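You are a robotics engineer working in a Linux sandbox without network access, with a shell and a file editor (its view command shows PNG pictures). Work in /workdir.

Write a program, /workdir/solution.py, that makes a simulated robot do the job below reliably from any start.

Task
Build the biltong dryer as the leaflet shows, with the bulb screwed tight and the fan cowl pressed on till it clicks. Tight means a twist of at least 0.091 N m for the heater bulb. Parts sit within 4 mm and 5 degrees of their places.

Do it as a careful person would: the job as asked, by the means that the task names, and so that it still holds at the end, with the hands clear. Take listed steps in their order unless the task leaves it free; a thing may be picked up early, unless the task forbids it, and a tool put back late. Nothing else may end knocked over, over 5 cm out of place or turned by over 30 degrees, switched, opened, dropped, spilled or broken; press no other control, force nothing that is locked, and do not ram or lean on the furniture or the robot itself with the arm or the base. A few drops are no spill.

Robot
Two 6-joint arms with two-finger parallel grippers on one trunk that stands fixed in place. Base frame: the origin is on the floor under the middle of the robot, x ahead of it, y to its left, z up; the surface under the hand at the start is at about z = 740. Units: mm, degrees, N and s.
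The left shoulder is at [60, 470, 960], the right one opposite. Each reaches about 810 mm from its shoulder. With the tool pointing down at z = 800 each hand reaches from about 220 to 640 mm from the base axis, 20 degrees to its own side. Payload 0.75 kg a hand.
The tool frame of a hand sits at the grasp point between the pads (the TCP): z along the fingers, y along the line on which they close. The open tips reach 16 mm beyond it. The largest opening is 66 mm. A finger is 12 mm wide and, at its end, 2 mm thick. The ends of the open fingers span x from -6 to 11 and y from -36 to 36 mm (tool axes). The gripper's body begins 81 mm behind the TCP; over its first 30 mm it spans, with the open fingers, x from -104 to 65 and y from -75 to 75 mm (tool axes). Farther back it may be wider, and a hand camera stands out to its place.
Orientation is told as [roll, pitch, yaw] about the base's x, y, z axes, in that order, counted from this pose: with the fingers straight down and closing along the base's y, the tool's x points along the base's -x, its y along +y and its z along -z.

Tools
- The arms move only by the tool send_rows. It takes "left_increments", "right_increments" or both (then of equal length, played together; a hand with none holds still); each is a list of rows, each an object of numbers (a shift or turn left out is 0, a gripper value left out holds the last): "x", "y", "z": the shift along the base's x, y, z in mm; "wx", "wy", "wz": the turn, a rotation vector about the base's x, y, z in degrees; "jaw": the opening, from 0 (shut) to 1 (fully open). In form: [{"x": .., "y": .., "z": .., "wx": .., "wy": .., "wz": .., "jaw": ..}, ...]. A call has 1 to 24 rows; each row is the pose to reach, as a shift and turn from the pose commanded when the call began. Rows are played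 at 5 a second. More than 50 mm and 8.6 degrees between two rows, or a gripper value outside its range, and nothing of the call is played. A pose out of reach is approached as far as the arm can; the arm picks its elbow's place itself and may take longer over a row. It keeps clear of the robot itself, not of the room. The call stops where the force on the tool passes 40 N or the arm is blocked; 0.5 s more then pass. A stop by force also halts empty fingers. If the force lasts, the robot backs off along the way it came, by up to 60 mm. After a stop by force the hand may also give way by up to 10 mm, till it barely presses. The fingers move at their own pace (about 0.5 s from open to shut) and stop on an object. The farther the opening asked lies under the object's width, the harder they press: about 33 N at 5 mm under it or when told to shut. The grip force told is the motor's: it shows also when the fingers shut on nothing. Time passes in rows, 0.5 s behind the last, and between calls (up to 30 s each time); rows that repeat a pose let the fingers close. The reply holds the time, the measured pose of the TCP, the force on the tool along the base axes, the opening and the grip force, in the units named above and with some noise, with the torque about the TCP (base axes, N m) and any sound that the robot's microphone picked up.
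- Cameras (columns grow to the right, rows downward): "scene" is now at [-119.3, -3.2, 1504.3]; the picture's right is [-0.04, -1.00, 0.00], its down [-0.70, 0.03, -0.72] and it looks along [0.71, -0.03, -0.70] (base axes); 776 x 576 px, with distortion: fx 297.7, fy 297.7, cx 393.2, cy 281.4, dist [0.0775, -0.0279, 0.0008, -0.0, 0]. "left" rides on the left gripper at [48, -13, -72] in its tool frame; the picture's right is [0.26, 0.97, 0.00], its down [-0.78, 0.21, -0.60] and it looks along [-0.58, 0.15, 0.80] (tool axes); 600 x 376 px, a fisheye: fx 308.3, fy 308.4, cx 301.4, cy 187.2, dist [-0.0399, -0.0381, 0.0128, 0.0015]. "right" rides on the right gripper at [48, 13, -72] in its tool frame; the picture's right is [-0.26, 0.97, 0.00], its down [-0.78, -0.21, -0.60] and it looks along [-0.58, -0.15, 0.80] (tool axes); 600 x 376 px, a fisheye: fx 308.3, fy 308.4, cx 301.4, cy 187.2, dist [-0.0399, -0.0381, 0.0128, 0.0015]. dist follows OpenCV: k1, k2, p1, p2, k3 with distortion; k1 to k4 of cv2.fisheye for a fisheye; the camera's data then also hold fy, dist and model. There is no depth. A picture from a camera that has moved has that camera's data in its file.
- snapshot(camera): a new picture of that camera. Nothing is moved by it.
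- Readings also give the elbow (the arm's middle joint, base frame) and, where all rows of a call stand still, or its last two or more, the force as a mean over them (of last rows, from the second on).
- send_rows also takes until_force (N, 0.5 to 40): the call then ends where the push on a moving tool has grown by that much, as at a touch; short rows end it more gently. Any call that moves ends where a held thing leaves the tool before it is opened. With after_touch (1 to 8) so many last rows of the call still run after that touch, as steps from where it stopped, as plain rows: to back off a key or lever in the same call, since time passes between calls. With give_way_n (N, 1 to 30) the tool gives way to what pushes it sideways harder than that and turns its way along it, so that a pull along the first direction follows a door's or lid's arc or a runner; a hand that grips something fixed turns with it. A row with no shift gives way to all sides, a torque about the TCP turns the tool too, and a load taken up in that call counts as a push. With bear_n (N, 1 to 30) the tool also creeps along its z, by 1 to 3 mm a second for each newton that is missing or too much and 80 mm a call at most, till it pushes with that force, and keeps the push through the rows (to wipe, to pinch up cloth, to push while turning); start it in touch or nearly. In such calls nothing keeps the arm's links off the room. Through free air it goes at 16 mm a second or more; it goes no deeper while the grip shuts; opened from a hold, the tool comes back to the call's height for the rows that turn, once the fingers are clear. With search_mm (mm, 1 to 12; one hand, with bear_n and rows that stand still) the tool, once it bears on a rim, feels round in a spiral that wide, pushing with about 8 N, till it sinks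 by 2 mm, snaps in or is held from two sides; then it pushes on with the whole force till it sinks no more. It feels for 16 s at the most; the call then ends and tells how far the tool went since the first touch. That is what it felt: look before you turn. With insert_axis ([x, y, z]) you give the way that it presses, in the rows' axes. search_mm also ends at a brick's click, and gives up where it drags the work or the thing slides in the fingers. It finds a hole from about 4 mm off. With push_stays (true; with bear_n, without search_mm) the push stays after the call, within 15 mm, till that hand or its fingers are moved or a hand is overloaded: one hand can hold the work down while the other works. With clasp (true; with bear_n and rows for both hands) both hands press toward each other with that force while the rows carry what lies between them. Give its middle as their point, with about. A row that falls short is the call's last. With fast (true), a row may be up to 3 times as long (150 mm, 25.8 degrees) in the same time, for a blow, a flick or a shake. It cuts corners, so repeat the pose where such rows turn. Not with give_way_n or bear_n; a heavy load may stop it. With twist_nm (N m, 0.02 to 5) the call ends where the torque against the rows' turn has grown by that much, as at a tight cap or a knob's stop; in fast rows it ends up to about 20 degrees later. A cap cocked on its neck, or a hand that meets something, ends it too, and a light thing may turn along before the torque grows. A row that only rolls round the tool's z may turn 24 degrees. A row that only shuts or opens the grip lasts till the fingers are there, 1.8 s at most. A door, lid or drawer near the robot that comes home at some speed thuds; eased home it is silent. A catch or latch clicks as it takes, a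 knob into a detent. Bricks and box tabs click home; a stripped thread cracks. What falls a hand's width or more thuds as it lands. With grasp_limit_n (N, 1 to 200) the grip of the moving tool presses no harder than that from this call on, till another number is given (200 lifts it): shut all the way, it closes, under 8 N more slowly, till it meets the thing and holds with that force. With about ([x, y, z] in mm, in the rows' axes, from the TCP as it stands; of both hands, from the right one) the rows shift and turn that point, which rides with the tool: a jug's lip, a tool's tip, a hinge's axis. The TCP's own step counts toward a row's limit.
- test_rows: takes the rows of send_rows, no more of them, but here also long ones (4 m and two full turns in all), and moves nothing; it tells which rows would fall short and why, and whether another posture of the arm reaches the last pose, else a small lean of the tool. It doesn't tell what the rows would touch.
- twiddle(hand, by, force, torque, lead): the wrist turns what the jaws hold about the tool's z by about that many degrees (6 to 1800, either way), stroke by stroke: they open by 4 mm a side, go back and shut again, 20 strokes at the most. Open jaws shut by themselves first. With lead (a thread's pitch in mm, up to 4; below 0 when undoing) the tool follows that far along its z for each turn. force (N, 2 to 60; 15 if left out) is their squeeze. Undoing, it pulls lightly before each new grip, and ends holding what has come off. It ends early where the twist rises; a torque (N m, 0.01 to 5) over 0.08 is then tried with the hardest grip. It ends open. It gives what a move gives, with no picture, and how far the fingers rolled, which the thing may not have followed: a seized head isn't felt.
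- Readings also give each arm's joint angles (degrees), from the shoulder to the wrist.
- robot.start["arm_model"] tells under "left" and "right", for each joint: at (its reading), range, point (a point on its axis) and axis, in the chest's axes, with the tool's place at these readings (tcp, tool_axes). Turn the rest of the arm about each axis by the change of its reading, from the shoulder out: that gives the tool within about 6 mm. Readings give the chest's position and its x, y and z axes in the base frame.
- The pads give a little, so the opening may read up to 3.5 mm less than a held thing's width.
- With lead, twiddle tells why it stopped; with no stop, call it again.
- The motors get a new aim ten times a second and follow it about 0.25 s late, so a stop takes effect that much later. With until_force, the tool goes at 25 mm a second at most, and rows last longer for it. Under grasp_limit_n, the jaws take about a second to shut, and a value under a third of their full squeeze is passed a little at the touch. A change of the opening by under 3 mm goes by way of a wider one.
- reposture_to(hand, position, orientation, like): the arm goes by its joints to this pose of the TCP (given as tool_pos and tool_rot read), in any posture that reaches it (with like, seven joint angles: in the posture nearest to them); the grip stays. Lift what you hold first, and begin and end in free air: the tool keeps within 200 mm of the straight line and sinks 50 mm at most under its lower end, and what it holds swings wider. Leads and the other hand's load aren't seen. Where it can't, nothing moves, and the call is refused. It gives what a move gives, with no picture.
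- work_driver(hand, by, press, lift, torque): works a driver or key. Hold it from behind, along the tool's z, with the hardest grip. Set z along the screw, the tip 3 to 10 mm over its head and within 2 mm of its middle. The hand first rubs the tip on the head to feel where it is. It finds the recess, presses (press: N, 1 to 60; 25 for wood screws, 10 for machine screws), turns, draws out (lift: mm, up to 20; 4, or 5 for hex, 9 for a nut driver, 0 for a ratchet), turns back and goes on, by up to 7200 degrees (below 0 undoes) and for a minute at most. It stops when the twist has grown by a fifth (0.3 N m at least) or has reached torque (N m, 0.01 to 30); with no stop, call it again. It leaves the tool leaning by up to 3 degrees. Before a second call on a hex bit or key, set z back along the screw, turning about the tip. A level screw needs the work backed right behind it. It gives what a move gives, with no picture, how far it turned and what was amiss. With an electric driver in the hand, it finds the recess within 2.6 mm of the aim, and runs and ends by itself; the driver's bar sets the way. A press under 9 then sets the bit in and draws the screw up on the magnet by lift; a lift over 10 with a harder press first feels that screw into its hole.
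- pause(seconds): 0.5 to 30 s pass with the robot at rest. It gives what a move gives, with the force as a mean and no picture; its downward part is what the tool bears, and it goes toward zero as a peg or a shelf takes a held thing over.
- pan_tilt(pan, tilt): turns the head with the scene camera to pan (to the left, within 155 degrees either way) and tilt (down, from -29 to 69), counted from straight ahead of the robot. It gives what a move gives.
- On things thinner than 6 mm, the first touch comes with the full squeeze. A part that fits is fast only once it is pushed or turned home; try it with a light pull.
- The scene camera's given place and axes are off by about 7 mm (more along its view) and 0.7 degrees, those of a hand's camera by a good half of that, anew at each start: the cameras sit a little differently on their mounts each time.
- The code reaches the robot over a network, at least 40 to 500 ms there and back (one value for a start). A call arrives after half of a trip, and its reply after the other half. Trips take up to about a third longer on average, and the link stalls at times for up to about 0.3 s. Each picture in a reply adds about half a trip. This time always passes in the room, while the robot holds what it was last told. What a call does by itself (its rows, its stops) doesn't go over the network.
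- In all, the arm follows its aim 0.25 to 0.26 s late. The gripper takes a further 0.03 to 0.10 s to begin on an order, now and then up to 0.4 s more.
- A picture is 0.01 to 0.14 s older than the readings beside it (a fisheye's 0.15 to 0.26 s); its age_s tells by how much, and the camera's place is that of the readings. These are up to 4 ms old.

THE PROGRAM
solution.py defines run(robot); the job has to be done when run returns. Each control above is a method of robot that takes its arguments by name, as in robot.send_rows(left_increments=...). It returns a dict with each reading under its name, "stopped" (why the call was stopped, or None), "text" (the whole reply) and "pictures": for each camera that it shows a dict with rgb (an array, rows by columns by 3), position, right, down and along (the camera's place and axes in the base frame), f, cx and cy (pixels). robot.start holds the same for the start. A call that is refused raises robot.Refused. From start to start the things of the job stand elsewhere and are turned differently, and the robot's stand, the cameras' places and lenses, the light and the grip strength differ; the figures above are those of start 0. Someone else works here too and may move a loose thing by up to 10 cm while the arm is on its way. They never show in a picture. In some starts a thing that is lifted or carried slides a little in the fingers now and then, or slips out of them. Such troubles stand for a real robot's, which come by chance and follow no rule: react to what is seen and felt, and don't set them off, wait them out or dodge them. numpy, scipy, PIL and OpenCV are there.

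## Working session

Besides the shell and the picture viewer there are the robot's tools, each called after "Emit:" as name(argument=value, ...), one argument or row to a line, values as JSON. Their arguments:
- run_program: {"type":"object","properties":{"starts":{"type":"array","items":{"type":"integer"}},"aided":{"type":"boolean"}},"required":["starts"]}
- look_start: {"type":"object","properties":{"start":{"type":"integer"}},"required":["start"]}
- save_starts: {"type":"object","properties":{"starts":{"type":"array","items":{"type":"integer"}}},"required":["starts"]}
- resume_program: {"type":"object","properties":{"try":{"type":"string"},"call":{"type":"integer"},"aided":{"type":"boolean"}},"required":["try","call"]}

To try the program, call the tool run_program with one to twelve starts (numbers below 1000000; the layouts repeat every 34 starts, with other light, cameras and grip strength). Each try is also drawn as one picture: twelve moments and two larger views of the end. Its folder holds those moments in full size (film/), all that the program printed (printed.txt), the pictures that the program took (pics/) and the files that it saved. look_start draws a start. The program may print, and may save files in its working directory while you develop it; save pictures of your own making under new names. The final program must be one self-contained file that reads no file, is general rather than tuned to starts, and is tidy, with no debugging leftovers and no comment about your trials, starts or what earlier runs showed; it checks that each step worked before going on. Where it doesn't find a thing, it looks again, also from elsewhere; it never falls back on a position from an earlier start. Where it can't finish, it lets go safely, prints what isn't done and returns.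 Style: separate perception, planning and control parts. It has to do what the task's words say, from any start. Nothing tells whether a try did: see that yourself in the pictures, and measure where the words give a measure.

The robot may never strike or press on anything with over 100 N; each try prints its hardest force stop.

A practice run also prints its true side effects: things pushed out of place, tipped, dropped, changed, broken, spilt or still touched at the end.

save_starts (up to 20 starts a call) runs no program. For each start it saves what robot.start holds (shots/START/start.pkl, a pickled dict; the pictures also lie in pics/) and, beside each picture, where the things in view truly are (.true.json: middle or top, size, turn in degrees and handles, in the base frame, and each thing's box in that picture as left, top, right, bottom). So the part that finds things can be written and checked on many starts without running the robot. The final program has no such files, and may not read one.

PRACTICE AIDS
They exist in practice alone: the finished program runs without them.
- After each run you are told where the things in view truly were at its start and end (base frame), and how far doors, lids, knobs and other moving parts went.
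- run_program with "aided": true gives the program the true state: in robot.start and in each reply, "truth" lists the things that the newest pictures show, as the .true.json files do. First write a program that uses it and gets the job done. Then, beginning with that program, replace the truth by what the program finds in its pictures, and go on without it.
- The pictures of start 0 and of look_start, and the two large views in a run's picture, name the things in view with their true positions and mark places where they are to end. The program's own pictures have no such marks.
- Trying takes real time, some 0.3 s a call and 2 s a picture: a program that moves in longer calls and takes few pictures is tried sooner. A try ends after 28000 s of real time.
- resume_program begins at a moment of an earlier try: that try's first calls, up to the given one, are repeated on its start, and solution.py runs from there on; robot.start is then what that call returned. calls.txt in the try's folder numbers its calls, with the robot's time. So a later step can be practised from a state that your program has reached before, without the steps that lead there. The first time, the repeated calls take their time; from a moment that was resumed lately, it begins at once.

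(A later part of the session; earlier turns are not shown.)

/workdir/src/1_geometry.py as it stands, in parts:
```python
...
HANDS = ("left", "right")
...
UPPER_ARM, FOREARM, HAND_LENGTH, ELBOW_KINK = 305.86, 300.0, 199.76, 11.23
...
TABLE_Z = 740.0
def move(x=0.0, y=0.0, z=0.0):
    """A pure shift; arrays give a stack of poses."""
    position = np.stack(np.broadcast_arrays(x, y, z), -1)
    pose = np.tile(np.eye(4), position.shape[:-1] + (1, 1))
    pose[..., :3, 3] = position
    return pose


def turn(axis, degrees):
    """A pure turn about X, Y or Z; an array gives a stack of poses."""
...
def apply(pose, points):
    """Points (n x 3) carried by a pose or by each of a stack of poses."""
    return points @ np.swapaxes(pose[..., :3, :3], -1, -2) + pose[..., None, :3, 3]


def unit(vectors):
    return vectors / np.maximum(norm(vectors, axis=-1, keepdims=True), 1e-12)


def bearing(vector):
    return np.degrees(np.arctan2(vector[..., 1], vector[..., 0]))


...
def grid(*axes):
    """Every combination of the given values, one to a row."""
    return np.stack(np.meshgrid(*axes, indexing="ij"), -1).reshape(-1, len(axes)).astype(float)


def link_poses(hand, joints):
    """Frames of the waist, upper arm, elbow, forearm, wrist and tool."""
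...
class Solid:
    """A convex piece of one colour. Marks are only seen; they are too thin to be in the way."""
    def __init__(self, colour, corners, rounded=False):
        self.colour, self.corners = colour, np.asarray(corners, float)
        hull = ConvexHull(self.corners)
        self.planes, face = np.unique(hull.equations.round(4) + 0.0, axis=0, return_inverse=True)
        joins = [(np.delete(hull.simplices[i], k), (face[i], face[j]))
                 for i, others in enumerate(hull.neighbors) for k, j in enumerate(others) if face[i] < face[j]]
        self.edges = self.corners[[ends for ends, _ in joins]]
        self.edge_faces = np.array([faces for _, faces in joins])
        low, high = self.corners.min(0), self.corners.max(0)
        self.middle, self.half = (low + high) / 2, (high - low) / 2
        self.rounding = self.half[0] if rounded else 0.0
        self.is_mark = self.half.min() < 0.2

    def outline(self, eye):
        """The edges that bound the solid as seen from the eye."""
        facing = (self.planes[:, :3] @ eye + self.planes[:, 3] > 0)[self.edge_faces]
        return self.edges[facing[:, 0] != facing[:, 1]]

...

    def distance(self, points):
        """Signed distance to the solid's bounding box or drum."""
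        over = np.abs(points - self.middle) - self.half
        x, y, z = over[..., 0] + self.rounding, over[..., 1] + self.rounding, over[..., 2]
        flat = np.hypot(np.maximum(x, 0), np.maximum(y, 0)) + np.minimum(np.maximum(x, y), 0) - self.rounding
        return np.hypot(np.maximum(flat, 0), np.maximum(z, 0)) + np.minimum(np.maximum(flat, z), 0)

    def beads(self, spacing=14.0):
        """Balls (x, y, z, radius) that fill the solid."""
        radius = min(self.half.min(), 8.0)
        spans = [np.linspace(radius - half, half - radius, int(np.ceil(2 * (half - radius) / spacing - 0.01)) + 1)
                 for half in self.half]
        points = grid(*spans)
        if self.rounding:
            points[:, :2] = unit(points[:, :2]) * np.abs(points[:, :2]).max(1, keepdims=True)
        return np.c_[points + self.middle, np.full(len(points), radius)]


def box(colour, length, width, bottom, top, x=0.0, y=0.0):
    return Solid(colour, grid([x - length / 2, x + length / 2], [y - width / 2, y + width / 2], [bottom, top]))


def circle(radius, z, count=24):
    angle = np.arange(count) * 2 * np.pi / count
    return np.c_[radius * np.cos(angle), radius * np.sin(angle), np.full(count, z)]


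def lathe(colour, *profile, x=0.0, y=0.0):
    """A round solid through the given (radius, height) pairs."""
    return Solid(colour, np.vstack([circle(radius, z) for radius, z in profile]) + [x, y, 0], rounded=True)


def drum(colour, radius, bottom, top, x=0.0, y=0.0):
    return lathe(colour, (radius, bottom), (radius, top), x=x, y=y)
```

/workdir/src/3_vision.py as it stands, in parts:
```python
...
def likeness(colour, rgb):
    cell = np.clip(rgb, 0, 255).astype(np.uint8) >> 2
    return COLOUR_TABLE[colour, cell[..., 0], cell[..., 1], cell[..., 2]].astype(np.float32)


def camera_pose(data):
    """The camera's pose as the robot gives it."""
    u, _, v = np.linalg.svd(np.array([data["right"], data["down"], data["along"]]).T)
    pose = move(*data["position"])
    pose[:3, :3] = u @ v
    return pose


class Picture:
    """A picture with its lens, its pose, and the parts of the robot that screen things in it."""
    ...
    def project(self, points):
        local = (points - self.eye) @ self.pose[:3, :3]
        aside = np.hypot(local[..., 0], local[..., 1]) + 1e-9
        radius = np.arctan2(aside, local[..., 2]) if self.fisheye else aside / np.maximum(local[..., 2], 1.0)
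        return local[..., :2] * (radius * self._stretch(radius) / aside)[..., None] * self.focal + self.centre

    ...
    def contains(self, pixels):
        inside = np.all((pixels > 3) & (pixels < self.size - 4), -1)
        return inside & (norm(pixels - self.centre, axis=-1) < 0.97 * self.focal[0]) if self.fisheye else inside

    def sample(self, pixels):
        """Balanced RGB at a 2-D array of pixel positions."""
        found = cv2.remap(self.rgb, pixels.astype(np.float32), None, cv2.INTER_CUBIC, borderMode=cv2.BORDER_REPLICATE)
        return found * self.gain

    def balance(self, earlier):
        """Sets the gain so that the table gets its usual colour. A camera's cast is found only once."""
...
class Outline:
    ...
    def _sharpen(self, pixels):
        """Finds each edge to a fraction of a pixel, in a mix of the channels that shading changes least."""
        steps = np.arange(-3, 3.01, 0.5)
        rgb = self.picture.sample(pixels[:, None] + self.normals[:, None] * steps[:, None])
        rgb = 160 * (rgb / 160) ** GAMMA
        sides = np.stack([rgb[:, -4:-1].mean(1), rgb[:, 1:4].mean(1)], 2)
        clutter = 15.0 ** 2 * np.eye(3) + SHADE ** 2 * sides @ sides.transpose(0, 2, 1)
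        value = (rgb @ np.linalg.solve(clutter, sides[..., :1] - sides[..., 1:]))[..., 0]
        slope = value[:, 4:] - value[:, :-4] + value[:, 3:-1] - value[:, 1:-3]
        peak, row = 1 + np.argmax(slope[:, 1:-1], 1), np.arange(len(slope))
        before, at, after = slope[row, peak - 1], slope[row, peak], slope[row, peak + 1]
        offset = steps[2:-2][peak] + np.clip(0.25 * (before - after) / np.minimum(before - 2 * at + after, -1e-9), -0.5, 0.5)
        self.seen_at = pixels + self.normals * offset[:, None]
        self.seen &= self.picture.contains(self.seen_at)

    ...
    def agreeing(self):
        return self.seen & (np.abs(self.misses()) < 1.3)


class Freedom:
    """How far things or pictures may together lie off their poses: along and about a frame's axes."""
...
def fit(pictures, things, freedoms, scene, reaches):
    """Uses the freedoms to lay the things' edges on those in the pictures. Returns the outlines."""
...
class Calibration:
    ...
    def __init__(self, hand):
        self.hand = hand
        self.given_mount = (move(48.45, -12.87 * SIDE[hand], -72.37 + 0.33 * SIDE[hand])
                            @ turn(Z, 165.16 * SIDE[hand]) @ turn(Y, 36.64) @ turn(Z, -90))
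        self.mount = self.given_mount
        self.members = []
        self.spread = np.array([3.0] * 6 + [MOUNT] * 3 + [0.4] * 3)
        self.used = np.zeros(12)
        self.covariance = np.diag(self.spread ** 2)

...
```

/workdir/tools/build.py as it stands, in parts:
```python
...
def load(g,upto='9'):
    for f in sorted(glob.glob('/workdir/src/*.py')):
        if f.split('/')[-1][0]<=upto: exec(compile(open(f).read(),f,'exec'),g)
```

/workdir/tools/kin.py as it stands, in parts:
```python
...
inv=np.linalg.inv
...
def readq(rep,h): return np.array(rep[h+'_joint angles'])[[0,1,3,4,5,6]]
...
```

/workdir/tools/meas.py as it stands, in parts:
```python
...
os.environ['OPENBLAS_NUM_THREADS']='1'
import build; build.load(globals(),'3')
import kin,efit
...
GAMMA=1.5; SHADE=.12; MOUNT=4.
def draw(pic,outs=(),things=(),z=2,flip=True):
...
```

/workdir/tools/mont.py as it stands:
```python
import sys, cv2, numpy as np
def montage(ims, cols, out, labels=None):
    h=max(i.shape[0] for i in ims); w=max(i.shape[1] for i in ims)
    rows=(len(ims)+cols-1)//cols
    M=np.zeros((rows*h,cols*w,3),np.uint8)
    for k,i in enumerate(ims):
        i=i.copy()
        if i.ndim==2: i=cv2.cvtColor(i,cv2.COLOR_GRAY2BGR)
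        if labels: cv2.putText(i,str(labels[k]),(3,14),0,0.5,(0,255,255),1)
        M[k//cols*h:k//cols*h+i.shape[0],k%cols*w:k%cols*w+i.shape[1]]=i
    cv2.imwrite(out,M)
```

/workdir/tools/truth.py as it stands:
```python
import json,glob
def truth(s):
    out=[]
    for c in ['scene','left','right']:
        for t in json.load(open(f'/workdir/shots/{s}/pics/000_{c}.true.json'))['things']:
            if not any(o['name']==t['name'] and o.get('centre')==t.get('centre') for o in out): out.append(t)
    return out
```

View /workdir/view/m1.png

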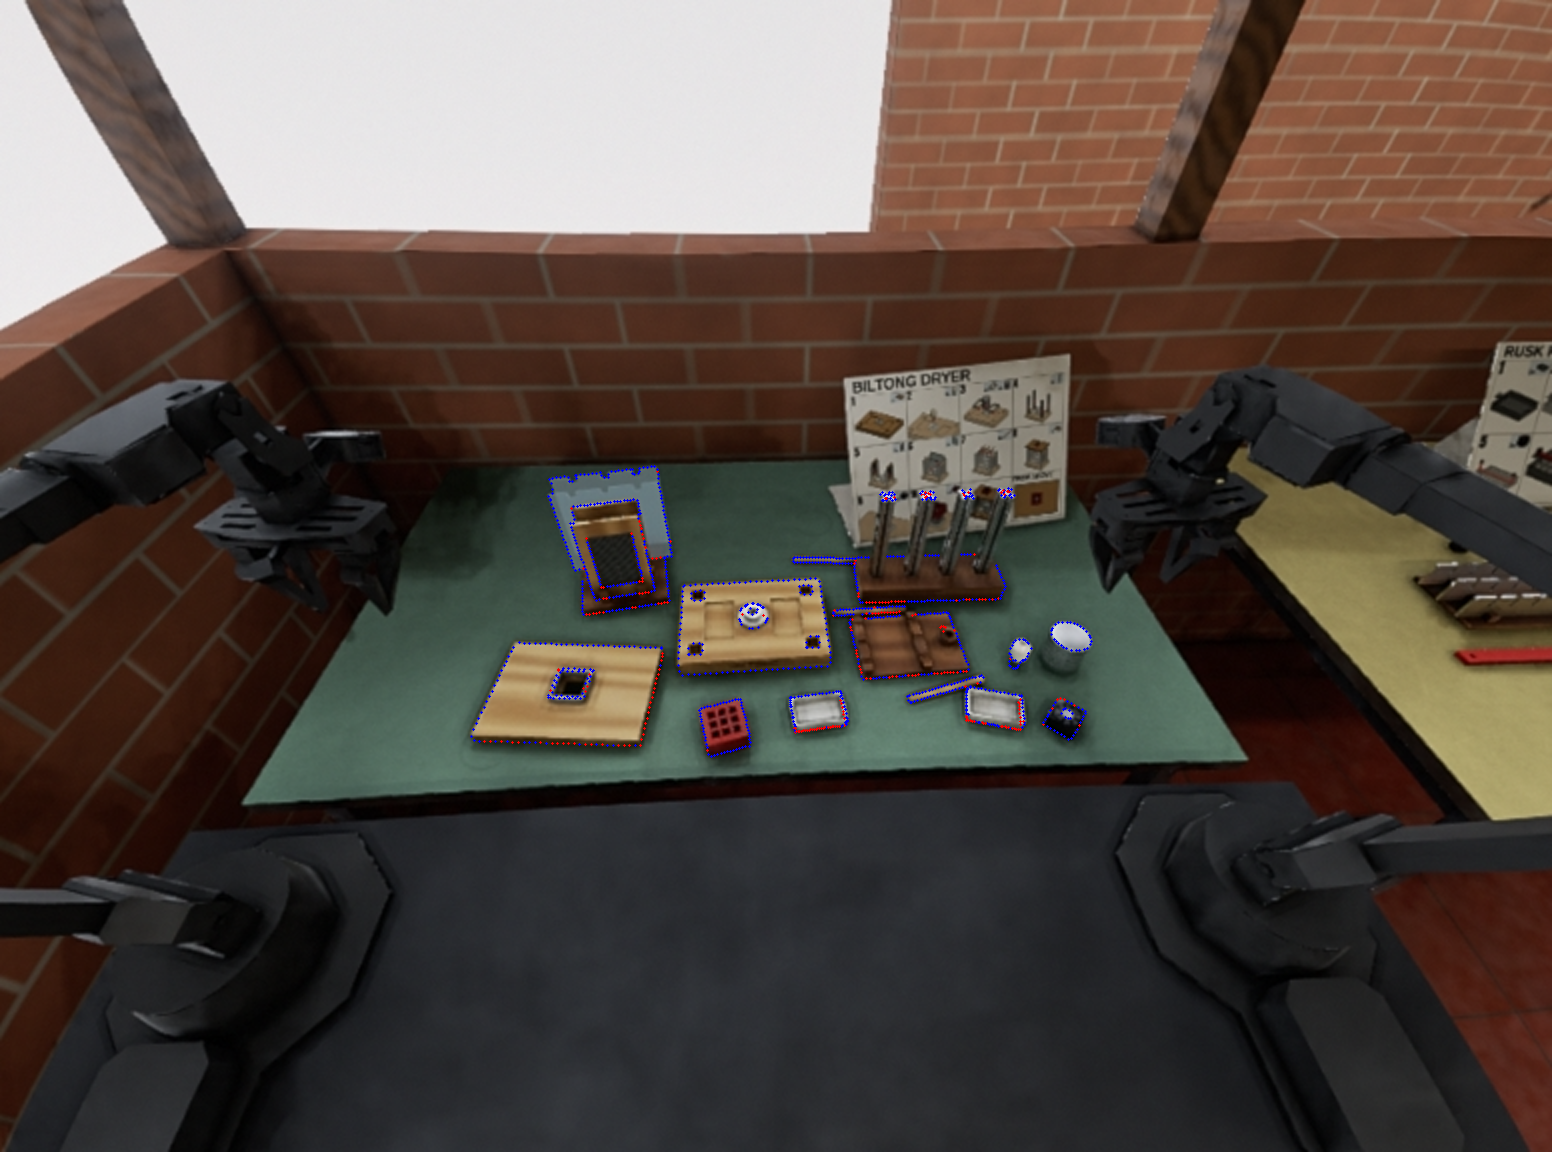

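```bash
cd /workdir && cp src/2_kit.py tools/old_kit.py && cat > src/2_kit.py <<'E'


# ======================================================================================
# The kit, and the robot's own shape
# ======================================================================================

# Colours. DARK and BRIGHT go by lightness alone, METAL mirrors whatever is near, and the
# outline of an UNSEEN solid isn't looked for.
GREEN, WOOD, BROWN, RED, WHITE, BLACK, BLUE, DARK, BRIGHT, METAL, UNSEEN = range(11)
WIDEST_GAP = 66.2


class Kind:
    """The shape of a thing, with its origin in the middle of its foot.

    period: the turn about z after which it looks the same; 0 if it is round.
    probes: (colour, weight, points) that tell it from other things in a picture.
    holds: (kind, pose) of the parts that come standing in it.
    """

    def __init__(self, name, period, solids, probes=(), holds=(), beads=None):
        self.name, self.period, self.solids, self.probes, self.holds = name, period, solids, probes, holds
        self.bulk = [solid for solid in solids if not solid.is_mark]
        corners = np.vstack([solid.corners for solid in solids])
        self.bounds = Solid(UNSEEN, grid(*zip(corners.min(0), corners.max(0))), rounded=not period)
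        self.radius = norm(self.bounds.half)
        self.height = corners[:, 2].max()
        self.beads = np.vstack([solid.beads(8.0) for solid in self.bulk]) if beads is None else beads


class Thing:
    def __init__(self, kind, pose):
        self.kind, self.pose = kind, pose

    @property
    def middle(self):
        return apply(self.pose, self.kind.bounds.middle)[0]


def mark(colour, length, width, z, x=0.0, y=0.0):
    return box(colour, length, width, z - 0.05, z + 0.05, x, y)


def round_mark(colour, radius, z):
    return drum(colour, radius, z - 0.05, z + 0.05)


def walls(colour, length, width, thickness, bottom, top):
    return [wall for s in (-0.5, 0.5) for wall in (
        box(colour, length, thickness, bottom, top, y=s * (width - thickness)),
        box(colour, thickness, width, bottom, top, x=s * (length - thickness)))]


def patch(length, width, z, count=5):
    return grid(np.linspace(-length, length, count) / 2, np.linspace(-width, width, count) / 2, [z])


def border(length, width, z, count=7):
    points = patch(length, width, z, count)
    return points[np.isclose(np.abs(points[:, :2]) * 2, [length, width]).any(1)]


def finger_beads():
    heights = np.array([16, 12, 8, 3, -3, -10, -19, -30, -44, -60])
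    front, back, inner, outer = (np.interp(-heights, [-17, 20, 45, 70], sizes) for sizes in (
        (-2, -15, -24, -30), (9.5, 18, 29, 32), (0, 1, 6, 8), (2, 18, 27, 28)))
    return np.array([(x, (i + o) / 2, z, (o - i) / 2) for z, f, b, i, o in zip(heights, front, back, inner, outer)
                     for x in np.linspace(f + (o - i) / 2, b - (o - i) / 2, 3)])


DECK, HOLDER_TOP, LID_DECK, COLLAR_TOP, NOTCH_FLOOR = 30.3, 47.3, 16.0, 28.3, 154.0
SOCKETS = grid([-90, 90], [-55, 55], [DECK])

BASE = Kind("base", 180,
            [box(WOOD, 229.6, 159.6, 0, DECK), drum(WHITE, 22.3, DECK, 39.4), drum(WHITE, 16.3, 39.4, HOLDER_TOP),
             round_mark(DARK, 7.5, HOLDER_TOP)] + [mark(DARK, 20.9, 20.9, z, x, y) for x, y, z in SOCKETS],
            [(WOOD, 0.5, border(214, 144, 30)), (WOOD, -0.4, border(250, 180, 30)), (DARK, 0.3, SOCKETS),
             (DARK, -0.3, border(214, 144, 30)), (WHITE, 0.2, circle(14, 42, 8))])
LID = Kind("lid", 180,
           [box(WOOD, 226, 156, 0, LID_DECK), box(UNSEEN, 49.8, 49.8, LID_DECK, COLLAR_TOP)]
           + walls(BRIGHT, 49.8, 49.8, 3.9, COLLAR_TOP - 0.05, COLLAR_TOP + 0.05),
           [(WOOD, 0.8, border(210, 140, 16)), (WOOD, -0.5, border(244, 174, 16)),
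            (DARK, 0.2, patch(24, 24, 28, 3)), (DARK, -0.3, border(180, 110, 16, 3))])
BULB = Kind("bulb", 0,
            [drum(UNSEEN, 7, 0, 18), lathe(WHITE, (7.7, 18), (12.8, 27.4), (12.8, 46.4), (6, 53.7))],
            [(WHITE, 1.0, circle(7, 37, 8)), (WHITE, -1.0, circle(23, 37))])
DISH = Kind("dish", 180, walls(WHITE, 45.4, 74.4, 3, 0, 17.6) + [box(WHITE, 44, 73, 0, 3)],
            [(WHITE, 1.0, patch(38, 68, 17)), (WHITE, -1.0, border(58, 88, 17))])
SHIELD = Kind("shield", 0,
              [drum(UNSEEN, 27, 0, 61), lathe(WHITE, (27.2, 60.8), (27.2, 61), (10, 65.5))],
              [(WHITE, 1.0, np.vstack([circle(21, 61, 16), circle(10, 61, 8)])), (WHITE, -1.0, circle(34, 61))])
POST = Kind("post", 90,
            [box(UNSEEN, 20, 20, 0, 190), mark(BRIGHT, 10.2, 10.2, 190)]
            + [mark(BRIGHT, 7.4, 7.4, 190, x, y) for x, y in grid([-6.25, 6.25], [-6.25, 6.25])],
            [(BRIGHT, 1.0, patch(12, 12, 190, 3)), (BRIGHT, -1.0, border(32, 32, 190, 5))])
MESH = Kind("mesh panel", 180, [box(WOOD, 97.7, 4, 0, 165.2), box(BLACK, 66, 4.1, 27.3, 137.6)])
PANE = Kind("notched pane", 180,
            [box(BLUE, 168, 4, 0, NOTCH_FLOOR)]
            + [box(BLUE, size, 4, NOTCH_FLOOR, 165.2, x) for x, size in ((-70, 28), (-25, 38), (25, 38), (70, 28))])
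ROD = Kind("rod", 180, [Solid(WOOD, np.vstack([circle(4.75, -60.5, 16), circle(4.75, 60.5, 16)])[:, ::-1] + [0, 0, 5])],
           [(WOOD, 1.0, grid(np.linspace(-56, 56, 17), [0], [8])),
            (WOOD, -1.0, grid(np.linspace(-56, 56, 9), [-12, 12], [8])), (WOOD, -0.2, grid([-76, -68, 68, 76], [0], [8]))])
FAN = Kind("fan", 90, [box(BLACK, 38.6, 38.6, 0, 24.3), round_mark(WHITE, 7.3, 24.3)],
           [(BLACK, 0.7, border(31, 31, 24, 5)), (BLACK, -0.7, border(56, 56, 24)), (WHITE, 0.3, patch(4, 4, 24, 2))])
COWL = Kind("cowl", 90, [box(RED, 57.7, 57.7, 0, 30)], [(RED, 1.0, patch(48, 48, 30)), (RED, -1.0, border(72, 72, 30))])

STAND = Kind("post stand", 180, [box(BROWN, 239.7, 78.6, 0, 32.2)],
             [(BROWN, 0.6, patch(224, 64, 32, 7)), (BROWN, -0.5, border(260, 100, 32)),
              (BRIGHT, 0.5, grid([-90, -30, 30, 90], [-3, 3], [200])),
              (BRIGHT, -0.5, grid([-110, -60, 0, 60, 110], [-20, 0, 20], [200]))],
             [(POST, move(x, 0, 10)) for x in (-90, -30, 30, 90)])
RACK = Kind("panel rack", 360, [box(BROWN, 140, 160, 0, 12.5)] + [box(UNSEEN, 15, 156, 12.5, 48, x) for x in (-29, 29)],
            [(WOOD, 0.25, grid(np.linspace(-42, 42, 5), [-60, -20], [168])),
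             (WOOD, 0.25, grid([-41, 41], [-60], [60, 120])), (WOOD, -0.3, grid([-20, 0, 20], [-60], [60, 120])),
             (BLUE, 0.25, grid([-70, -25, 25, 70], [20, 60], [168])),
             (BROWN, 0.25, grid([-62, -50, 50, 62], [-74], [12])), (BROWN, -0.25, grid([-80, -40, 0, 40, 80], [-100], [12]))],
            [(kind, move(0, y, 13.5)) for kind, y in ((MESH, -60), (MESH, -20), (PANE, 20), (PANE, 60))])
TRAY = Kind("tray", 360,
            [box(BROWN, 163.6, 111.2, 0, 8.3), drum(BROWN, 13, 8.3, 21, 62), drum(DARK, 7.5, 20.95, 21.05, 62)]
            + [box(BROWN, 12, 104, 8.3, 20, x) for x in (-73, 17)],
            [(BROWN, 0.9, patch(150, 98, 8, 7)), (BROWN, -0.9, border(180, 128, 8)),
             (DARK, 0.3, grid([62], [0], [21])), (DARK, -0.3, grid([-40], [-20, 20], [8]))])
LEAFLET = Kind("leaflet", 360,
               [Solid(WHITE, [(x, y + t, z) for x in (-210, 210) for y, z in ((0, 2), (141, 263)) for t in (0, 3)]),
                Solid(UNSEEN, [(x, y, z) for x in (-209, 209) for y, z in ((4, 0), (190, 0), (144, 260))])],
               [(WHITE, 0.5, grid(np.linspace(-203, 203, 12), [5], [11])),
                (WHITE, 0.5, grid(np.linspace(-203, 203, 12), [137], [256])),
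                (WHITE, -0.5, np.vstack([grid(np.linspace(-220, 220, 8), [-18], [11]), grid([-220, 220], [5], [11])])),
                (WHITE, -0.5, np.vstack([grid(np.linspace(-220, 220, 8), [175], [256]), grid([-222, 222], [137], [256])]))])

PLATFORM = Thing(Kind("platform", 360, [box(UNSEEN, 580, 1210, 700, 835, -112)]), np.eye(4))
FINGER = Kind("finger", 360,
              [Solid(BLACK, [(-1.1, 0, 16.9), (8.9, 0, 16.9), (-0.1, 1.9, 16.9), (8.9, 1.9, 16.9),
                             (-23.26, 6.12, -45), (-20.3, 18, -45), (16.3, 4, -20), (16.3, 17.9, -20)]),
               Solid(UNSEEN, np.vstack([grid([-10, 17], [5, 19], [-21]), grid([-18, 29], [7, 26], [-44]),
                                        grid([-30, 30], [9, 27], [-75])]))], beads=finger_beads())


def arm_piece(name, solids):
    return Kind(name, 360, solids, beads=np.vstack([solid.beads(40.0) * [1, 1, 1, 1.2] for solid in solids]))


PALM = arm_piece("palm", [box(UNSEEN, 80, 156, -105, -75), box(UNSEEN, 34, 56, -100, -68, 48),
                          box(UNSEEN, 90, 62, -138, -95, -85), box(UNSEEN, 70, 70, -235, -105)])
LOWER_LINK = arm_piece("forearm", [box(UNSEEN, 66, 66, -30, FOREARM)])
UPPER_LINK = arm_piece("upper arm", [box(UNSEEN, 80, 80, 0, UPPER_ARM + 20, -15)])


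def hand_pieces(tool, gap):
    """Both fingers and the palm, as things."""
    mirror = np.diag([1.0, -1.0, 1.0, 1.0])
    return [Thing(FINGER, tool @ move(y=gap / 2)), Thing(FINGER, tool @ mirror @ move(y=gap / 2)), Thing(PALM, tool)]


def arm_pieces(hand, joints, gap):
    _, upper, _, fore, _, tool = link_poses(hand, joints)
    return hand_pieces(tool, gap) + [Thing(LOWER_LINK, fore), Thing(UPPER_LINK, upper)]
E
python - <<'E'
s=open('/workdir/src/1_geometry.py').read()
a=s.index("    def distance(self"); b=s.index("def box(")
s=s[:a]+'''    def distance(self, points):
        """Signed distance to the solid; beyond a sloping edge it comes out a little short."""
        over = np.abs(points - self.middle) - self.half
        x, y, z = over[..., 0] + self.rounding, over[..., 1] + self.rounding, over[..., 2]
        flat = np.hypot(np.maximum(x, 0), np.maximum(y, 0)) + np.minimum(np.maximum(x, y), 0) - self.rounding
        gap = np.hypot(np.maximum(flat, 0), np.maximum(z, 0)) + np.minimum(np.maximum(flat, z), 0)
        return np.maximum(gap, (points @ self.planes[:, :3].T + self.planes[:, 3]).max(-1)) if self.sloping else gap

    def beads(self, largest):
        """Balls (x, y, z, radius) that fill the solid."""
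        radius = min(self.half.min(), largest)
        spacing = max(radius, 14.0)
        points = grid(*[np.linspace(radius - half, half - radius, 1 + int(np.ceil(2 * (half - radius) / spacing - 0.1)))
                        for half in self.half])
        if self.rounding:
            points[:, :2] = unit(points[:, :2]) * np.abs(points[:, :2]).max(1, keepdims=True)
        return np.c_[points + self.middle, np.full(len(points), radius)]


'''+s[b:]
s=s.replace("        self.is_mark = self.half.min() < 0.2\n","        self.sloping = not rounded and np.abs(self.planes[:, :3]).max(1).min() < 0.99\n        self.is_mark = self.half.min() < 0.2\n")
open('/workdir/src/1_geometry.py','w').write(s)
s=open('/workdir/src/3_vision.py').read()
s=s.replace("** GAMMA","** 1.5").replace("SHADE **","0.12 **").replace("[MOUNT] * 3 + [0.4] * 3","[0.3] * 3 + [0.25] * 3")
open('/workdir/src/3_vision.py','w').write(s)
E
cat > src/4_finding.py <<'E'


# ======================================================================================
# Perception: finding things
# ======================================================================================

WORK_AREA = np.array([[150.0, -720.0], [860.0, 720.0]])
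ON_TABLE = (15, 15, 0.1, 0.05, 0.05, 6)


def around(point, span):
    return np.array([point[:2] - span, point[:2] + span])


def accounted_for(picture, scene, colour):
    """A mask of the pixels where known things show this colour, or may."""
    mask = np.zeros(picture.rgb.shape[:2], np.uint8)
    share = np.linspace(0, 1, 5)[:, None, None]
    for thing in scene + picture.screens:
        eye = apply(inv(thing.pose), picture.eye)[0]
        for solid in thing.kind.bulk:
            if solid.colour in (colour, BLUE, METAL, UNSEEN):
                edges = solid.outline(eye)
                points = apply(thing.pose, (edges[:, 0] * share + edges[:, 1] * (1 - share)).reshape(-1, 3))
                if np.any(unit(points - picture.eye) @ picture.pose[:3, 2] > 0.4):
                    pixels = picture.project(points)
                    polygon = pixels[np.argsort(bearing(pixels - pixels.mean(0)))]
                    cv2.fillPoly(mask, [np.clip(polygon, -1e4, 1e4).round().astype(np.int32)], 1)
    return cv2.dilate(mask, np.ones((3, 3), np.uint8))


def likely_poses(kind, picture, scene, area, floor, count):
    """The upright poses within an area at which the kind's probes score best."""
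    cell = 3.0 if kind.radius < 70 else 5.0
    pad = int(max(norm(points[:, :2], axis=1).max() for _, _, points in kind.probes) / cell) + 2
    xs, ys = (np.arange(low - pad * cell, high + pad * cell, cell) for low, high in area.T)
    shape = (len(xs) - 2 * pad, len(ys) - 2 * pad)
    masks = {colour: accounted_for(picture, scene, colour) for colour in {probe[0] for probe in kind.probes}}
    layers = {}
    for colour, z in {(colour, z) for colour, _, points in kind.probes for z in points[:, 2]}:
        pixels = np.float32(picture.project(grid(xs, ys, [floor + z]))).reshape(len(xs), len(ys), 2)
        hidden = (cv2.remap(masks[colour], pixels, None, cv2.INTER_NEAREST) > 0) | ~picture.contains(pixels)
        layers[colour, z] = np.where(hidden, np.float32(0.25), likeness(colour, picture.sample(pixels)))
    best, best_yaw = np.full(shape, -1, np.float32), np.zeros(shape, np.float32)
    for yaw in np.arange(0, kind.period or 1, 5 if kind.radius > 55 else 15):
        score = np.zeros(shape, np.float32)
        for colour, weight, points in kind.probes:
            cells = np.round(apply(turn(Z, yaw), points)[:, :2] / cell).astype(int) + pad
            score += np.float32(weight / len(points)) * sum(
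                layers[colour, z][i:i + shape[0], j:j + shape[1]] for (i, j), z in zip(cells, points[:, 2]))
        best_yaw[score > best] = yaw
        best = np.maximum(best, score)
    for _ in range(count):
        i, j = np.unravel_index(best.argmax(), shape)
        if best[i, j] > 0.25:
            yield best[i, j], move(xs[i + pad], ys[j + pad], floor) @ turn(Z, float(best_yaw[i, j]))
        cv2.circle(best, (int(j), int(i)), 8, -1, cv2.FILLED)


def agreement(outlines):
    """The share of the outlines' points that lie on edges in the pictures."""
    return sum(outline.agreeing().sum() for outline in outlines) / (sum(len(o.points) for o in outlines) + 4)


def spot(kind, picture, scene, area, spread, floor=TABLE_Z):
    """Looks for one more thing of a kind. Returns it with the parts that it holds, or an empty list."""
    best, found = 0.0, []
    for score, pose in likely_poses(kind, picture, scene, area, floor, 4):
        if score < best:
            break
        group = [Thing(kind, pose)] + [Thing(held, pose @ place) for held, place in kind.holds]
        blur = 8 * picture.focal[0] / norm(pose[:3, 3] - picture.eye)
        outlines = fit([picture], group, [Freedom(group, pose, spread)], scene + group, (2 + blur, 2 + blur / 2, 2))
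        quality = agreement(outlines)
        if quality > 0.45 and score * quality > max(best, 0.22):
            best, found = score * quality, group
            group[0].note = (score, quality)
    return found
E
sed -i "s/build.load(globals(),'3')/build.load(globals(),os.environ.get('UPTO','4'))/" tools/meas.py
cat > /tmp/a.py <<'E'
exec(open('/workdir/tools/meas.py').read())
from truth import truth
ims=[]
for s in range(int(sys.argv[1]),34,2):
    st=pickle.load(open(f'shots/{s}/start.pkl','rb')); d=st['pictures']['scene']
    p=Picture('scene',d,camera_pose(d),[PLATFORM]+sum((arm_pieces(h,kin.readq(st,h),66) for h in HANDS),[])); p.balance(None); scene=[]; t0=time.time(); line=''
    for k in (BASE,LID,LEAFLET,STAND,RACK,TRAY,COWL,DISH,DISH,DISH,SHIELD,FAN,BULB,BULB,ROD,ROD,ROD,ROD):
        g=spot(k,p,scene,WORK_AREA,(15,15,5,.7,.7,6)); scene+=g; line+=' %s %s'%(k.name[-5:],'%d/%d'%tuple(100*np.array(g[0].note)) if g else '-')
    print(s,'%.1f'%(time.time()-t0),line)
    c=p.project(np.array([520,0,800.])); u,v=np.round(c*1.5).astype(int); im=draw(p,things=scene,z=1.5); cv2.imwrite(f'/tmp/d{s}.png',im[max(0,v-190):v+180,u-300:u+300])
E
python /tmp/a.py 0 >/tmp/o1 & python /tmp/a.py 1 > /tmp/o2; wait; sort -n /tmp/o1 /tmp/o2; python -c "
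import sys; sys.path.insert(0,'tools')
from mont import *
I=[0,2,6,7,9,11,15,19,20,21,22,23,25,31,32]; montage([cv2.imread(f'/tmp/d{s}.png') for s in I],3,'view/m1.png',I)"
```

```text
0 1.3  base 55/93 lid 63/85 aflet 47/81 stand 40/75  rack - tray 101/82 cowl 83/93 dish 82/73 dish 75/65 dish - hield 89/87 fan 69/72 bulb 78/83 bulb - rod 82/86 rod 55/76 rod 51/73 rod 49/69
1 1.2  base 38/94 lid 92/90 aflet 50/94 stand 40/90  rack 88/90 tray 96/71 cowl 87/73 dish 78/81 dish 73/73 dish - hield 89/89 fan 78/79 bulb 68/84 bulb - rod 93/94 rod 62/89 rod 65/80 rod 48/86
2 1.2  base 63/92 lid 80/88 aflet 41/95 stand -  rack 68/69 tray 104/83 cowl 77/80 dish 85/82 dish 70/82 dish - hield - fan 58/71 bulb 78/84 bulb - rod 84/93 rod 78/90 rod 55/80 rod 44/82
3 1.2  base 70/93 lid 93/74 aflet 37/80 stand 50/86  rack 56/82 tray 90/78 cowl 85/83 dish 78/72 dish 66/47 dish - hield 84/87 fan 60/65 bulb 91/84 bulb - rod 91/90 rod 53/68 rod 51/69 rod 48/58
4 1.3  base 47/49 lid 34/81 aflet 47/84 stand 50/85  rack 50/63 tray 108/73 cowl 83/93 dish 76/88 dish 80/75 dish - hield 88/83 fan 53/49 bulb 78/85 bulb 60/59 rod 79/90 rod 74/94 rod 53/62 rod 52/52
5 1.2  base - lid 93/66 aflet - stand 36/71  rack 81/84 tray 104/85 cowl 91/77 dish 79/74 dish 76/57 dish 45/53 hield 86/89 fan 75/67 bulb 87/84 bulb 58/50 rod 94/86 rod 85/84 rod 89/76 rod 62/78
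6 1.3  base 88/93 lid 90/78 aflet - stand -  rack 72/77 tray 110/84 cowl 95/90 dish 91/87 dish 59/57 dish - hield 90/89 fan 72/78 bulb 83/86 bulb 73/46 rod 92/92 rod 82/92 rod 45/78 rod -
7 1.1  base 83/91 lid 89/92 aflet 51/89 stand 46/83  rack 77/77 tray 99/81 cowl 90/86 dish 83/87 dish 86/78 dish - hield 81/83 fan 72/77 bulb 88/87 bulb - rod 95/94 rod 88/89 rod 75/90 rod 70/82
8 1.2  base 49/53 lid 36/78 aflet 40/80 stand 53/85  rack 64/80 tray 106/73 cowl 93/60 dish 83/71 dish 79/70 dish - hield 87/90 fan 61/58 bulb 89/85 bulb 55/50 rod 93/92 rod 90/91 rod 86/92 rod 51/76
9 1.2  base 82/91 lid 77/88 aflet - stand 39/70  rack 94/79 tray 92/75 cowl 83/94 dish 77/81 dish 71/70 dish 31/73 hield 82/91 fan 54/50 bulb 79/83 bulb 58/57 rod 92/93 rod 88/91 rod 64/85 rod 47/78
10 1.3  base 42/94 lid 86/96 aflet 36/80 stand 48/75  rack - tray 104/84 cowl 83/93 dish 74/86 dish 49/77 dish - hield 88/88 fan 61/63 bulb 46/50 bulb - rod 84/91 rod 72/91 rod 73/80 rod 60/75
11 1.1  base 88/91 lid 94/79 aflet 53/89 stand 51/89  rack 71/85 tray 105/86 cowl 78/91 dish 87/78 dish 81/66 dish - hield 89/91 fan - bulb 89/87 bulb 61/73 rod 95/94 rod 95/93 rod 62/65 rod 46/70
12 1.2  base 73/91 lid 86/83 aflet 62/86 stand 60/87  rack - tray 106/85 cowl 83/91 dish 83/86 dish 85/78 dish - hield 91/87 fan 63/52 bulb 63/73 bulb - rod 87/93 rod 75/61 rod 45/65 rod 52/50
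13 1.1  base 54/92 lid 79/83 aflet - stand 57/86  rack 90/86 tray 103/85 cowl 79/80 dish 86/82 dish 88/61 dish - hield 81/83 fan 70/68 bulb 78/83 bulb 52/50 rod 84/93 rod 75/93 rod 59/92 rod 55/67
14 1.2  base 86/93 lid 88/88 aflet 56/75 stand 50/78  rack 48/85 tray 109/84 cowl 90/92 dish 72/88 dish 85/64 dish - hield - fan 71/63 bulb 79/84 bulb 68/55 rod 92/92 rod 81/88 rod 77/92 rod 62/80
15 1.2  base 85/92 lid 84/88 aflet 39/72 stand 54/87  rack 55/78 tray 107/81 cowl 91/79 dish 70/67 dish 56/72 dish - hield 87/91 fan 72/80 bulb 79/87 bulb 57/60 rod 93/88 rod 88/89 rod 67/91 rod 68/85
16 1.3  base 76/84 lid 77/82 aflet 43/80 stand 40/70  rack 53/75 tray 105/83 cowl 81/65 dish 87/76 dish 86/67 dish - hield 92/89 fan 53/58 bulb 89/86 bulb 64/62 rod 61/84 rod 51/75 rod - rod -
17 1.2  base 84/93 lid 63/79 aflet - stand 52/62  rack 86/77 tray 110/83 cowl 83/91 dish 84/68 dish 46/55 dish 39/70 hield 86/89 fan 61/59 bulb 92/86 bulb - rod 91/93 rod 86/91 rod 84/92 rod 85/80
18 1.3  base 50/48 lid - aflet 46/92 stand -  rack 51/74 tray 102/88 cowl 77/92 dish 76/86 dish 70/86 dish - hield 77/86 fan - bulb 50/61 bulb - rod 93/93 rod 93/91 rod 87/89 rod 62/68
19 1.1  base 84/95 lid 82/93 aflet - stand 69/82  rack 78/73 tray 98/68 cowl 83/92 dish 87/65 dish 72/78 dish 56/46 hield 86/90 fan - bulb 76/84 bulb 56/61 rod 95/94 rod 85/90 rod 73/92 rod 65/69
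20 1.1  base 86/90 lid 91/82 aflet 59/89 stand 53/86  rack 67/81 tray 102/87 cowl 77/89 dish 80/66 dish 63/62 dish - hield 88/90 fan 77/78 bulb 79/86 bulb - rod 87/88 rod 64/89 rod 69/80 rod 62/85
21 1.2  base 84/89 lid 84/76 aflet - stand 65/87  rack 87/91 tray 103/83 cowl - dish 77/87 dish 81/80 dish 44/50 hield 39/61 fan 60/68 bulb - bulb - rod 92/92 rod 92/91 rod 90/89 rod 65/81
22 1.3  base 77/90 lid 91/71 aflet 41/68 stand 46/83  rack 72/84 tray 107/81 cowl 84/88 dish 86/69 dish 83/63 dish - hield 87/92 fan - bulb 61/80 bulb 57/70 rod 96/92 rod 86/92 rod 66/77 rod 56/84
23 1.1  base 85/85 lid 91/82 aflet - stand 52/85  rack 94/92 tray 110/79 cowl 83/91 dish 78/74 dish 89/62 dish 47/56 hield 87/90 fan 71/79 bulb 75/75 bulb - rod 93/91 rod 92/90 rod 76/85 rod 69/86
24 1.1  base - lid 84/91 aflet 40/88 stand 54/88  rack 86/78 tray 102/82 cowl 81/91 dish 86/82 dish 85/61 dish - hield 88/90 fan 63/58 bulb 82/84 bulb - rod 85/84 rod 77/86 rod 70/92 rod 81/76
25 1.3  base 89/91 lid 65/83 aflet 45/80 stand 48/81  rack 69/68 tray 114/86 cowl 93/92 dish 52/84 dish 61/61 dish - hield 92/90 fan - bulb 93/86 bulb - rod 81/93 rod 47/75 rod 52/60 rod 47/53
26 1.2  base 86/91 lid 93/70 aflet 56/87 stand 49/82  rack 56/78 tray 106/85 cowl 83/93 dish 89/73 dish 73/53 dish - hield - fan 65/60 bulb 72/78 bulb - rod 89/91 rod 87/87 rod 55/86 rod 55/79
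27 1.2  base 63/89 lid 93/86 aflet - stand -  rack 71/84 tray 109/76 cowl 90/70 dish 78/88 dish - dish - hield 85/91 fan 71/81 bulb 64/54 bulb 64/48 rod 90/88 rod 81/92 rod 75/83 rod 70/86
28 1.3  base 74/87 lid 83/92 aflet 35/82 stand 49/78  rack - tray 107/80 cowl 83/88 dish 88/79 dish 78/80 dish 49/48 hield - fan 68/68 bulb 75/83 bulb 54/52 rod 70/75 rod 58/87 rod 65/76 rod 64/76
29 1.2  base 82/82 lid 69/91 aflet - stand 51/92  rack 95/82 tray 107/76 cowl 82/82 dish 76/91 dish 47/55 dish 47/87 hield 87/90 fan 57/59 bulb 87/78 bulb 54/64 rod 95/95 rod 95/92 rod 94/91 rod 71/86
30 1.3  base 86/90 lid 86/79 aflet - stand 49/83  rack 95/87 tray 114/79 cowl 95/73 dish 79/85 dish 83/78 dish 62/55 hield - fan 59/58 bulb 74/84 bulb - rod 93/92 rod 82/80 rod 75/85 rod 61/60
31 1.2  base 85/89 lid 91/80 aflet 60/88 stand 54/86  rack 90/71 tray 105/77 cowl 85/82 dish 90/57 dish 51/61 dish - hield 87/90 fan 62/72 bulb 88/80 bulb 50/46 rod 88/90 rod 88/85 rod 84/77 rod 69/87
32 1.2  base 53/89 lid 93/88 aflet - stand 72/90  rack 70/74 tray 103/82 cowl 86/77 dish 81/75 dish 79/71 dish - hield - fan 69/60 bulb 74/84 bulb - rod 93/93 rod 92/94 rod 93/90 rod 44/83
33 1.2  base 87/92 lid 93/81 aflet 57/85 stand 51/81  rack 80/76 tray 102/78 cowl 81/82 dish 86/74 dish 80/68 dish - hield 92/91 fan 70/62 bulb 88/88 bulb - rod 78/92 rod 66/90 rod 48/78 rod 54/66
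```

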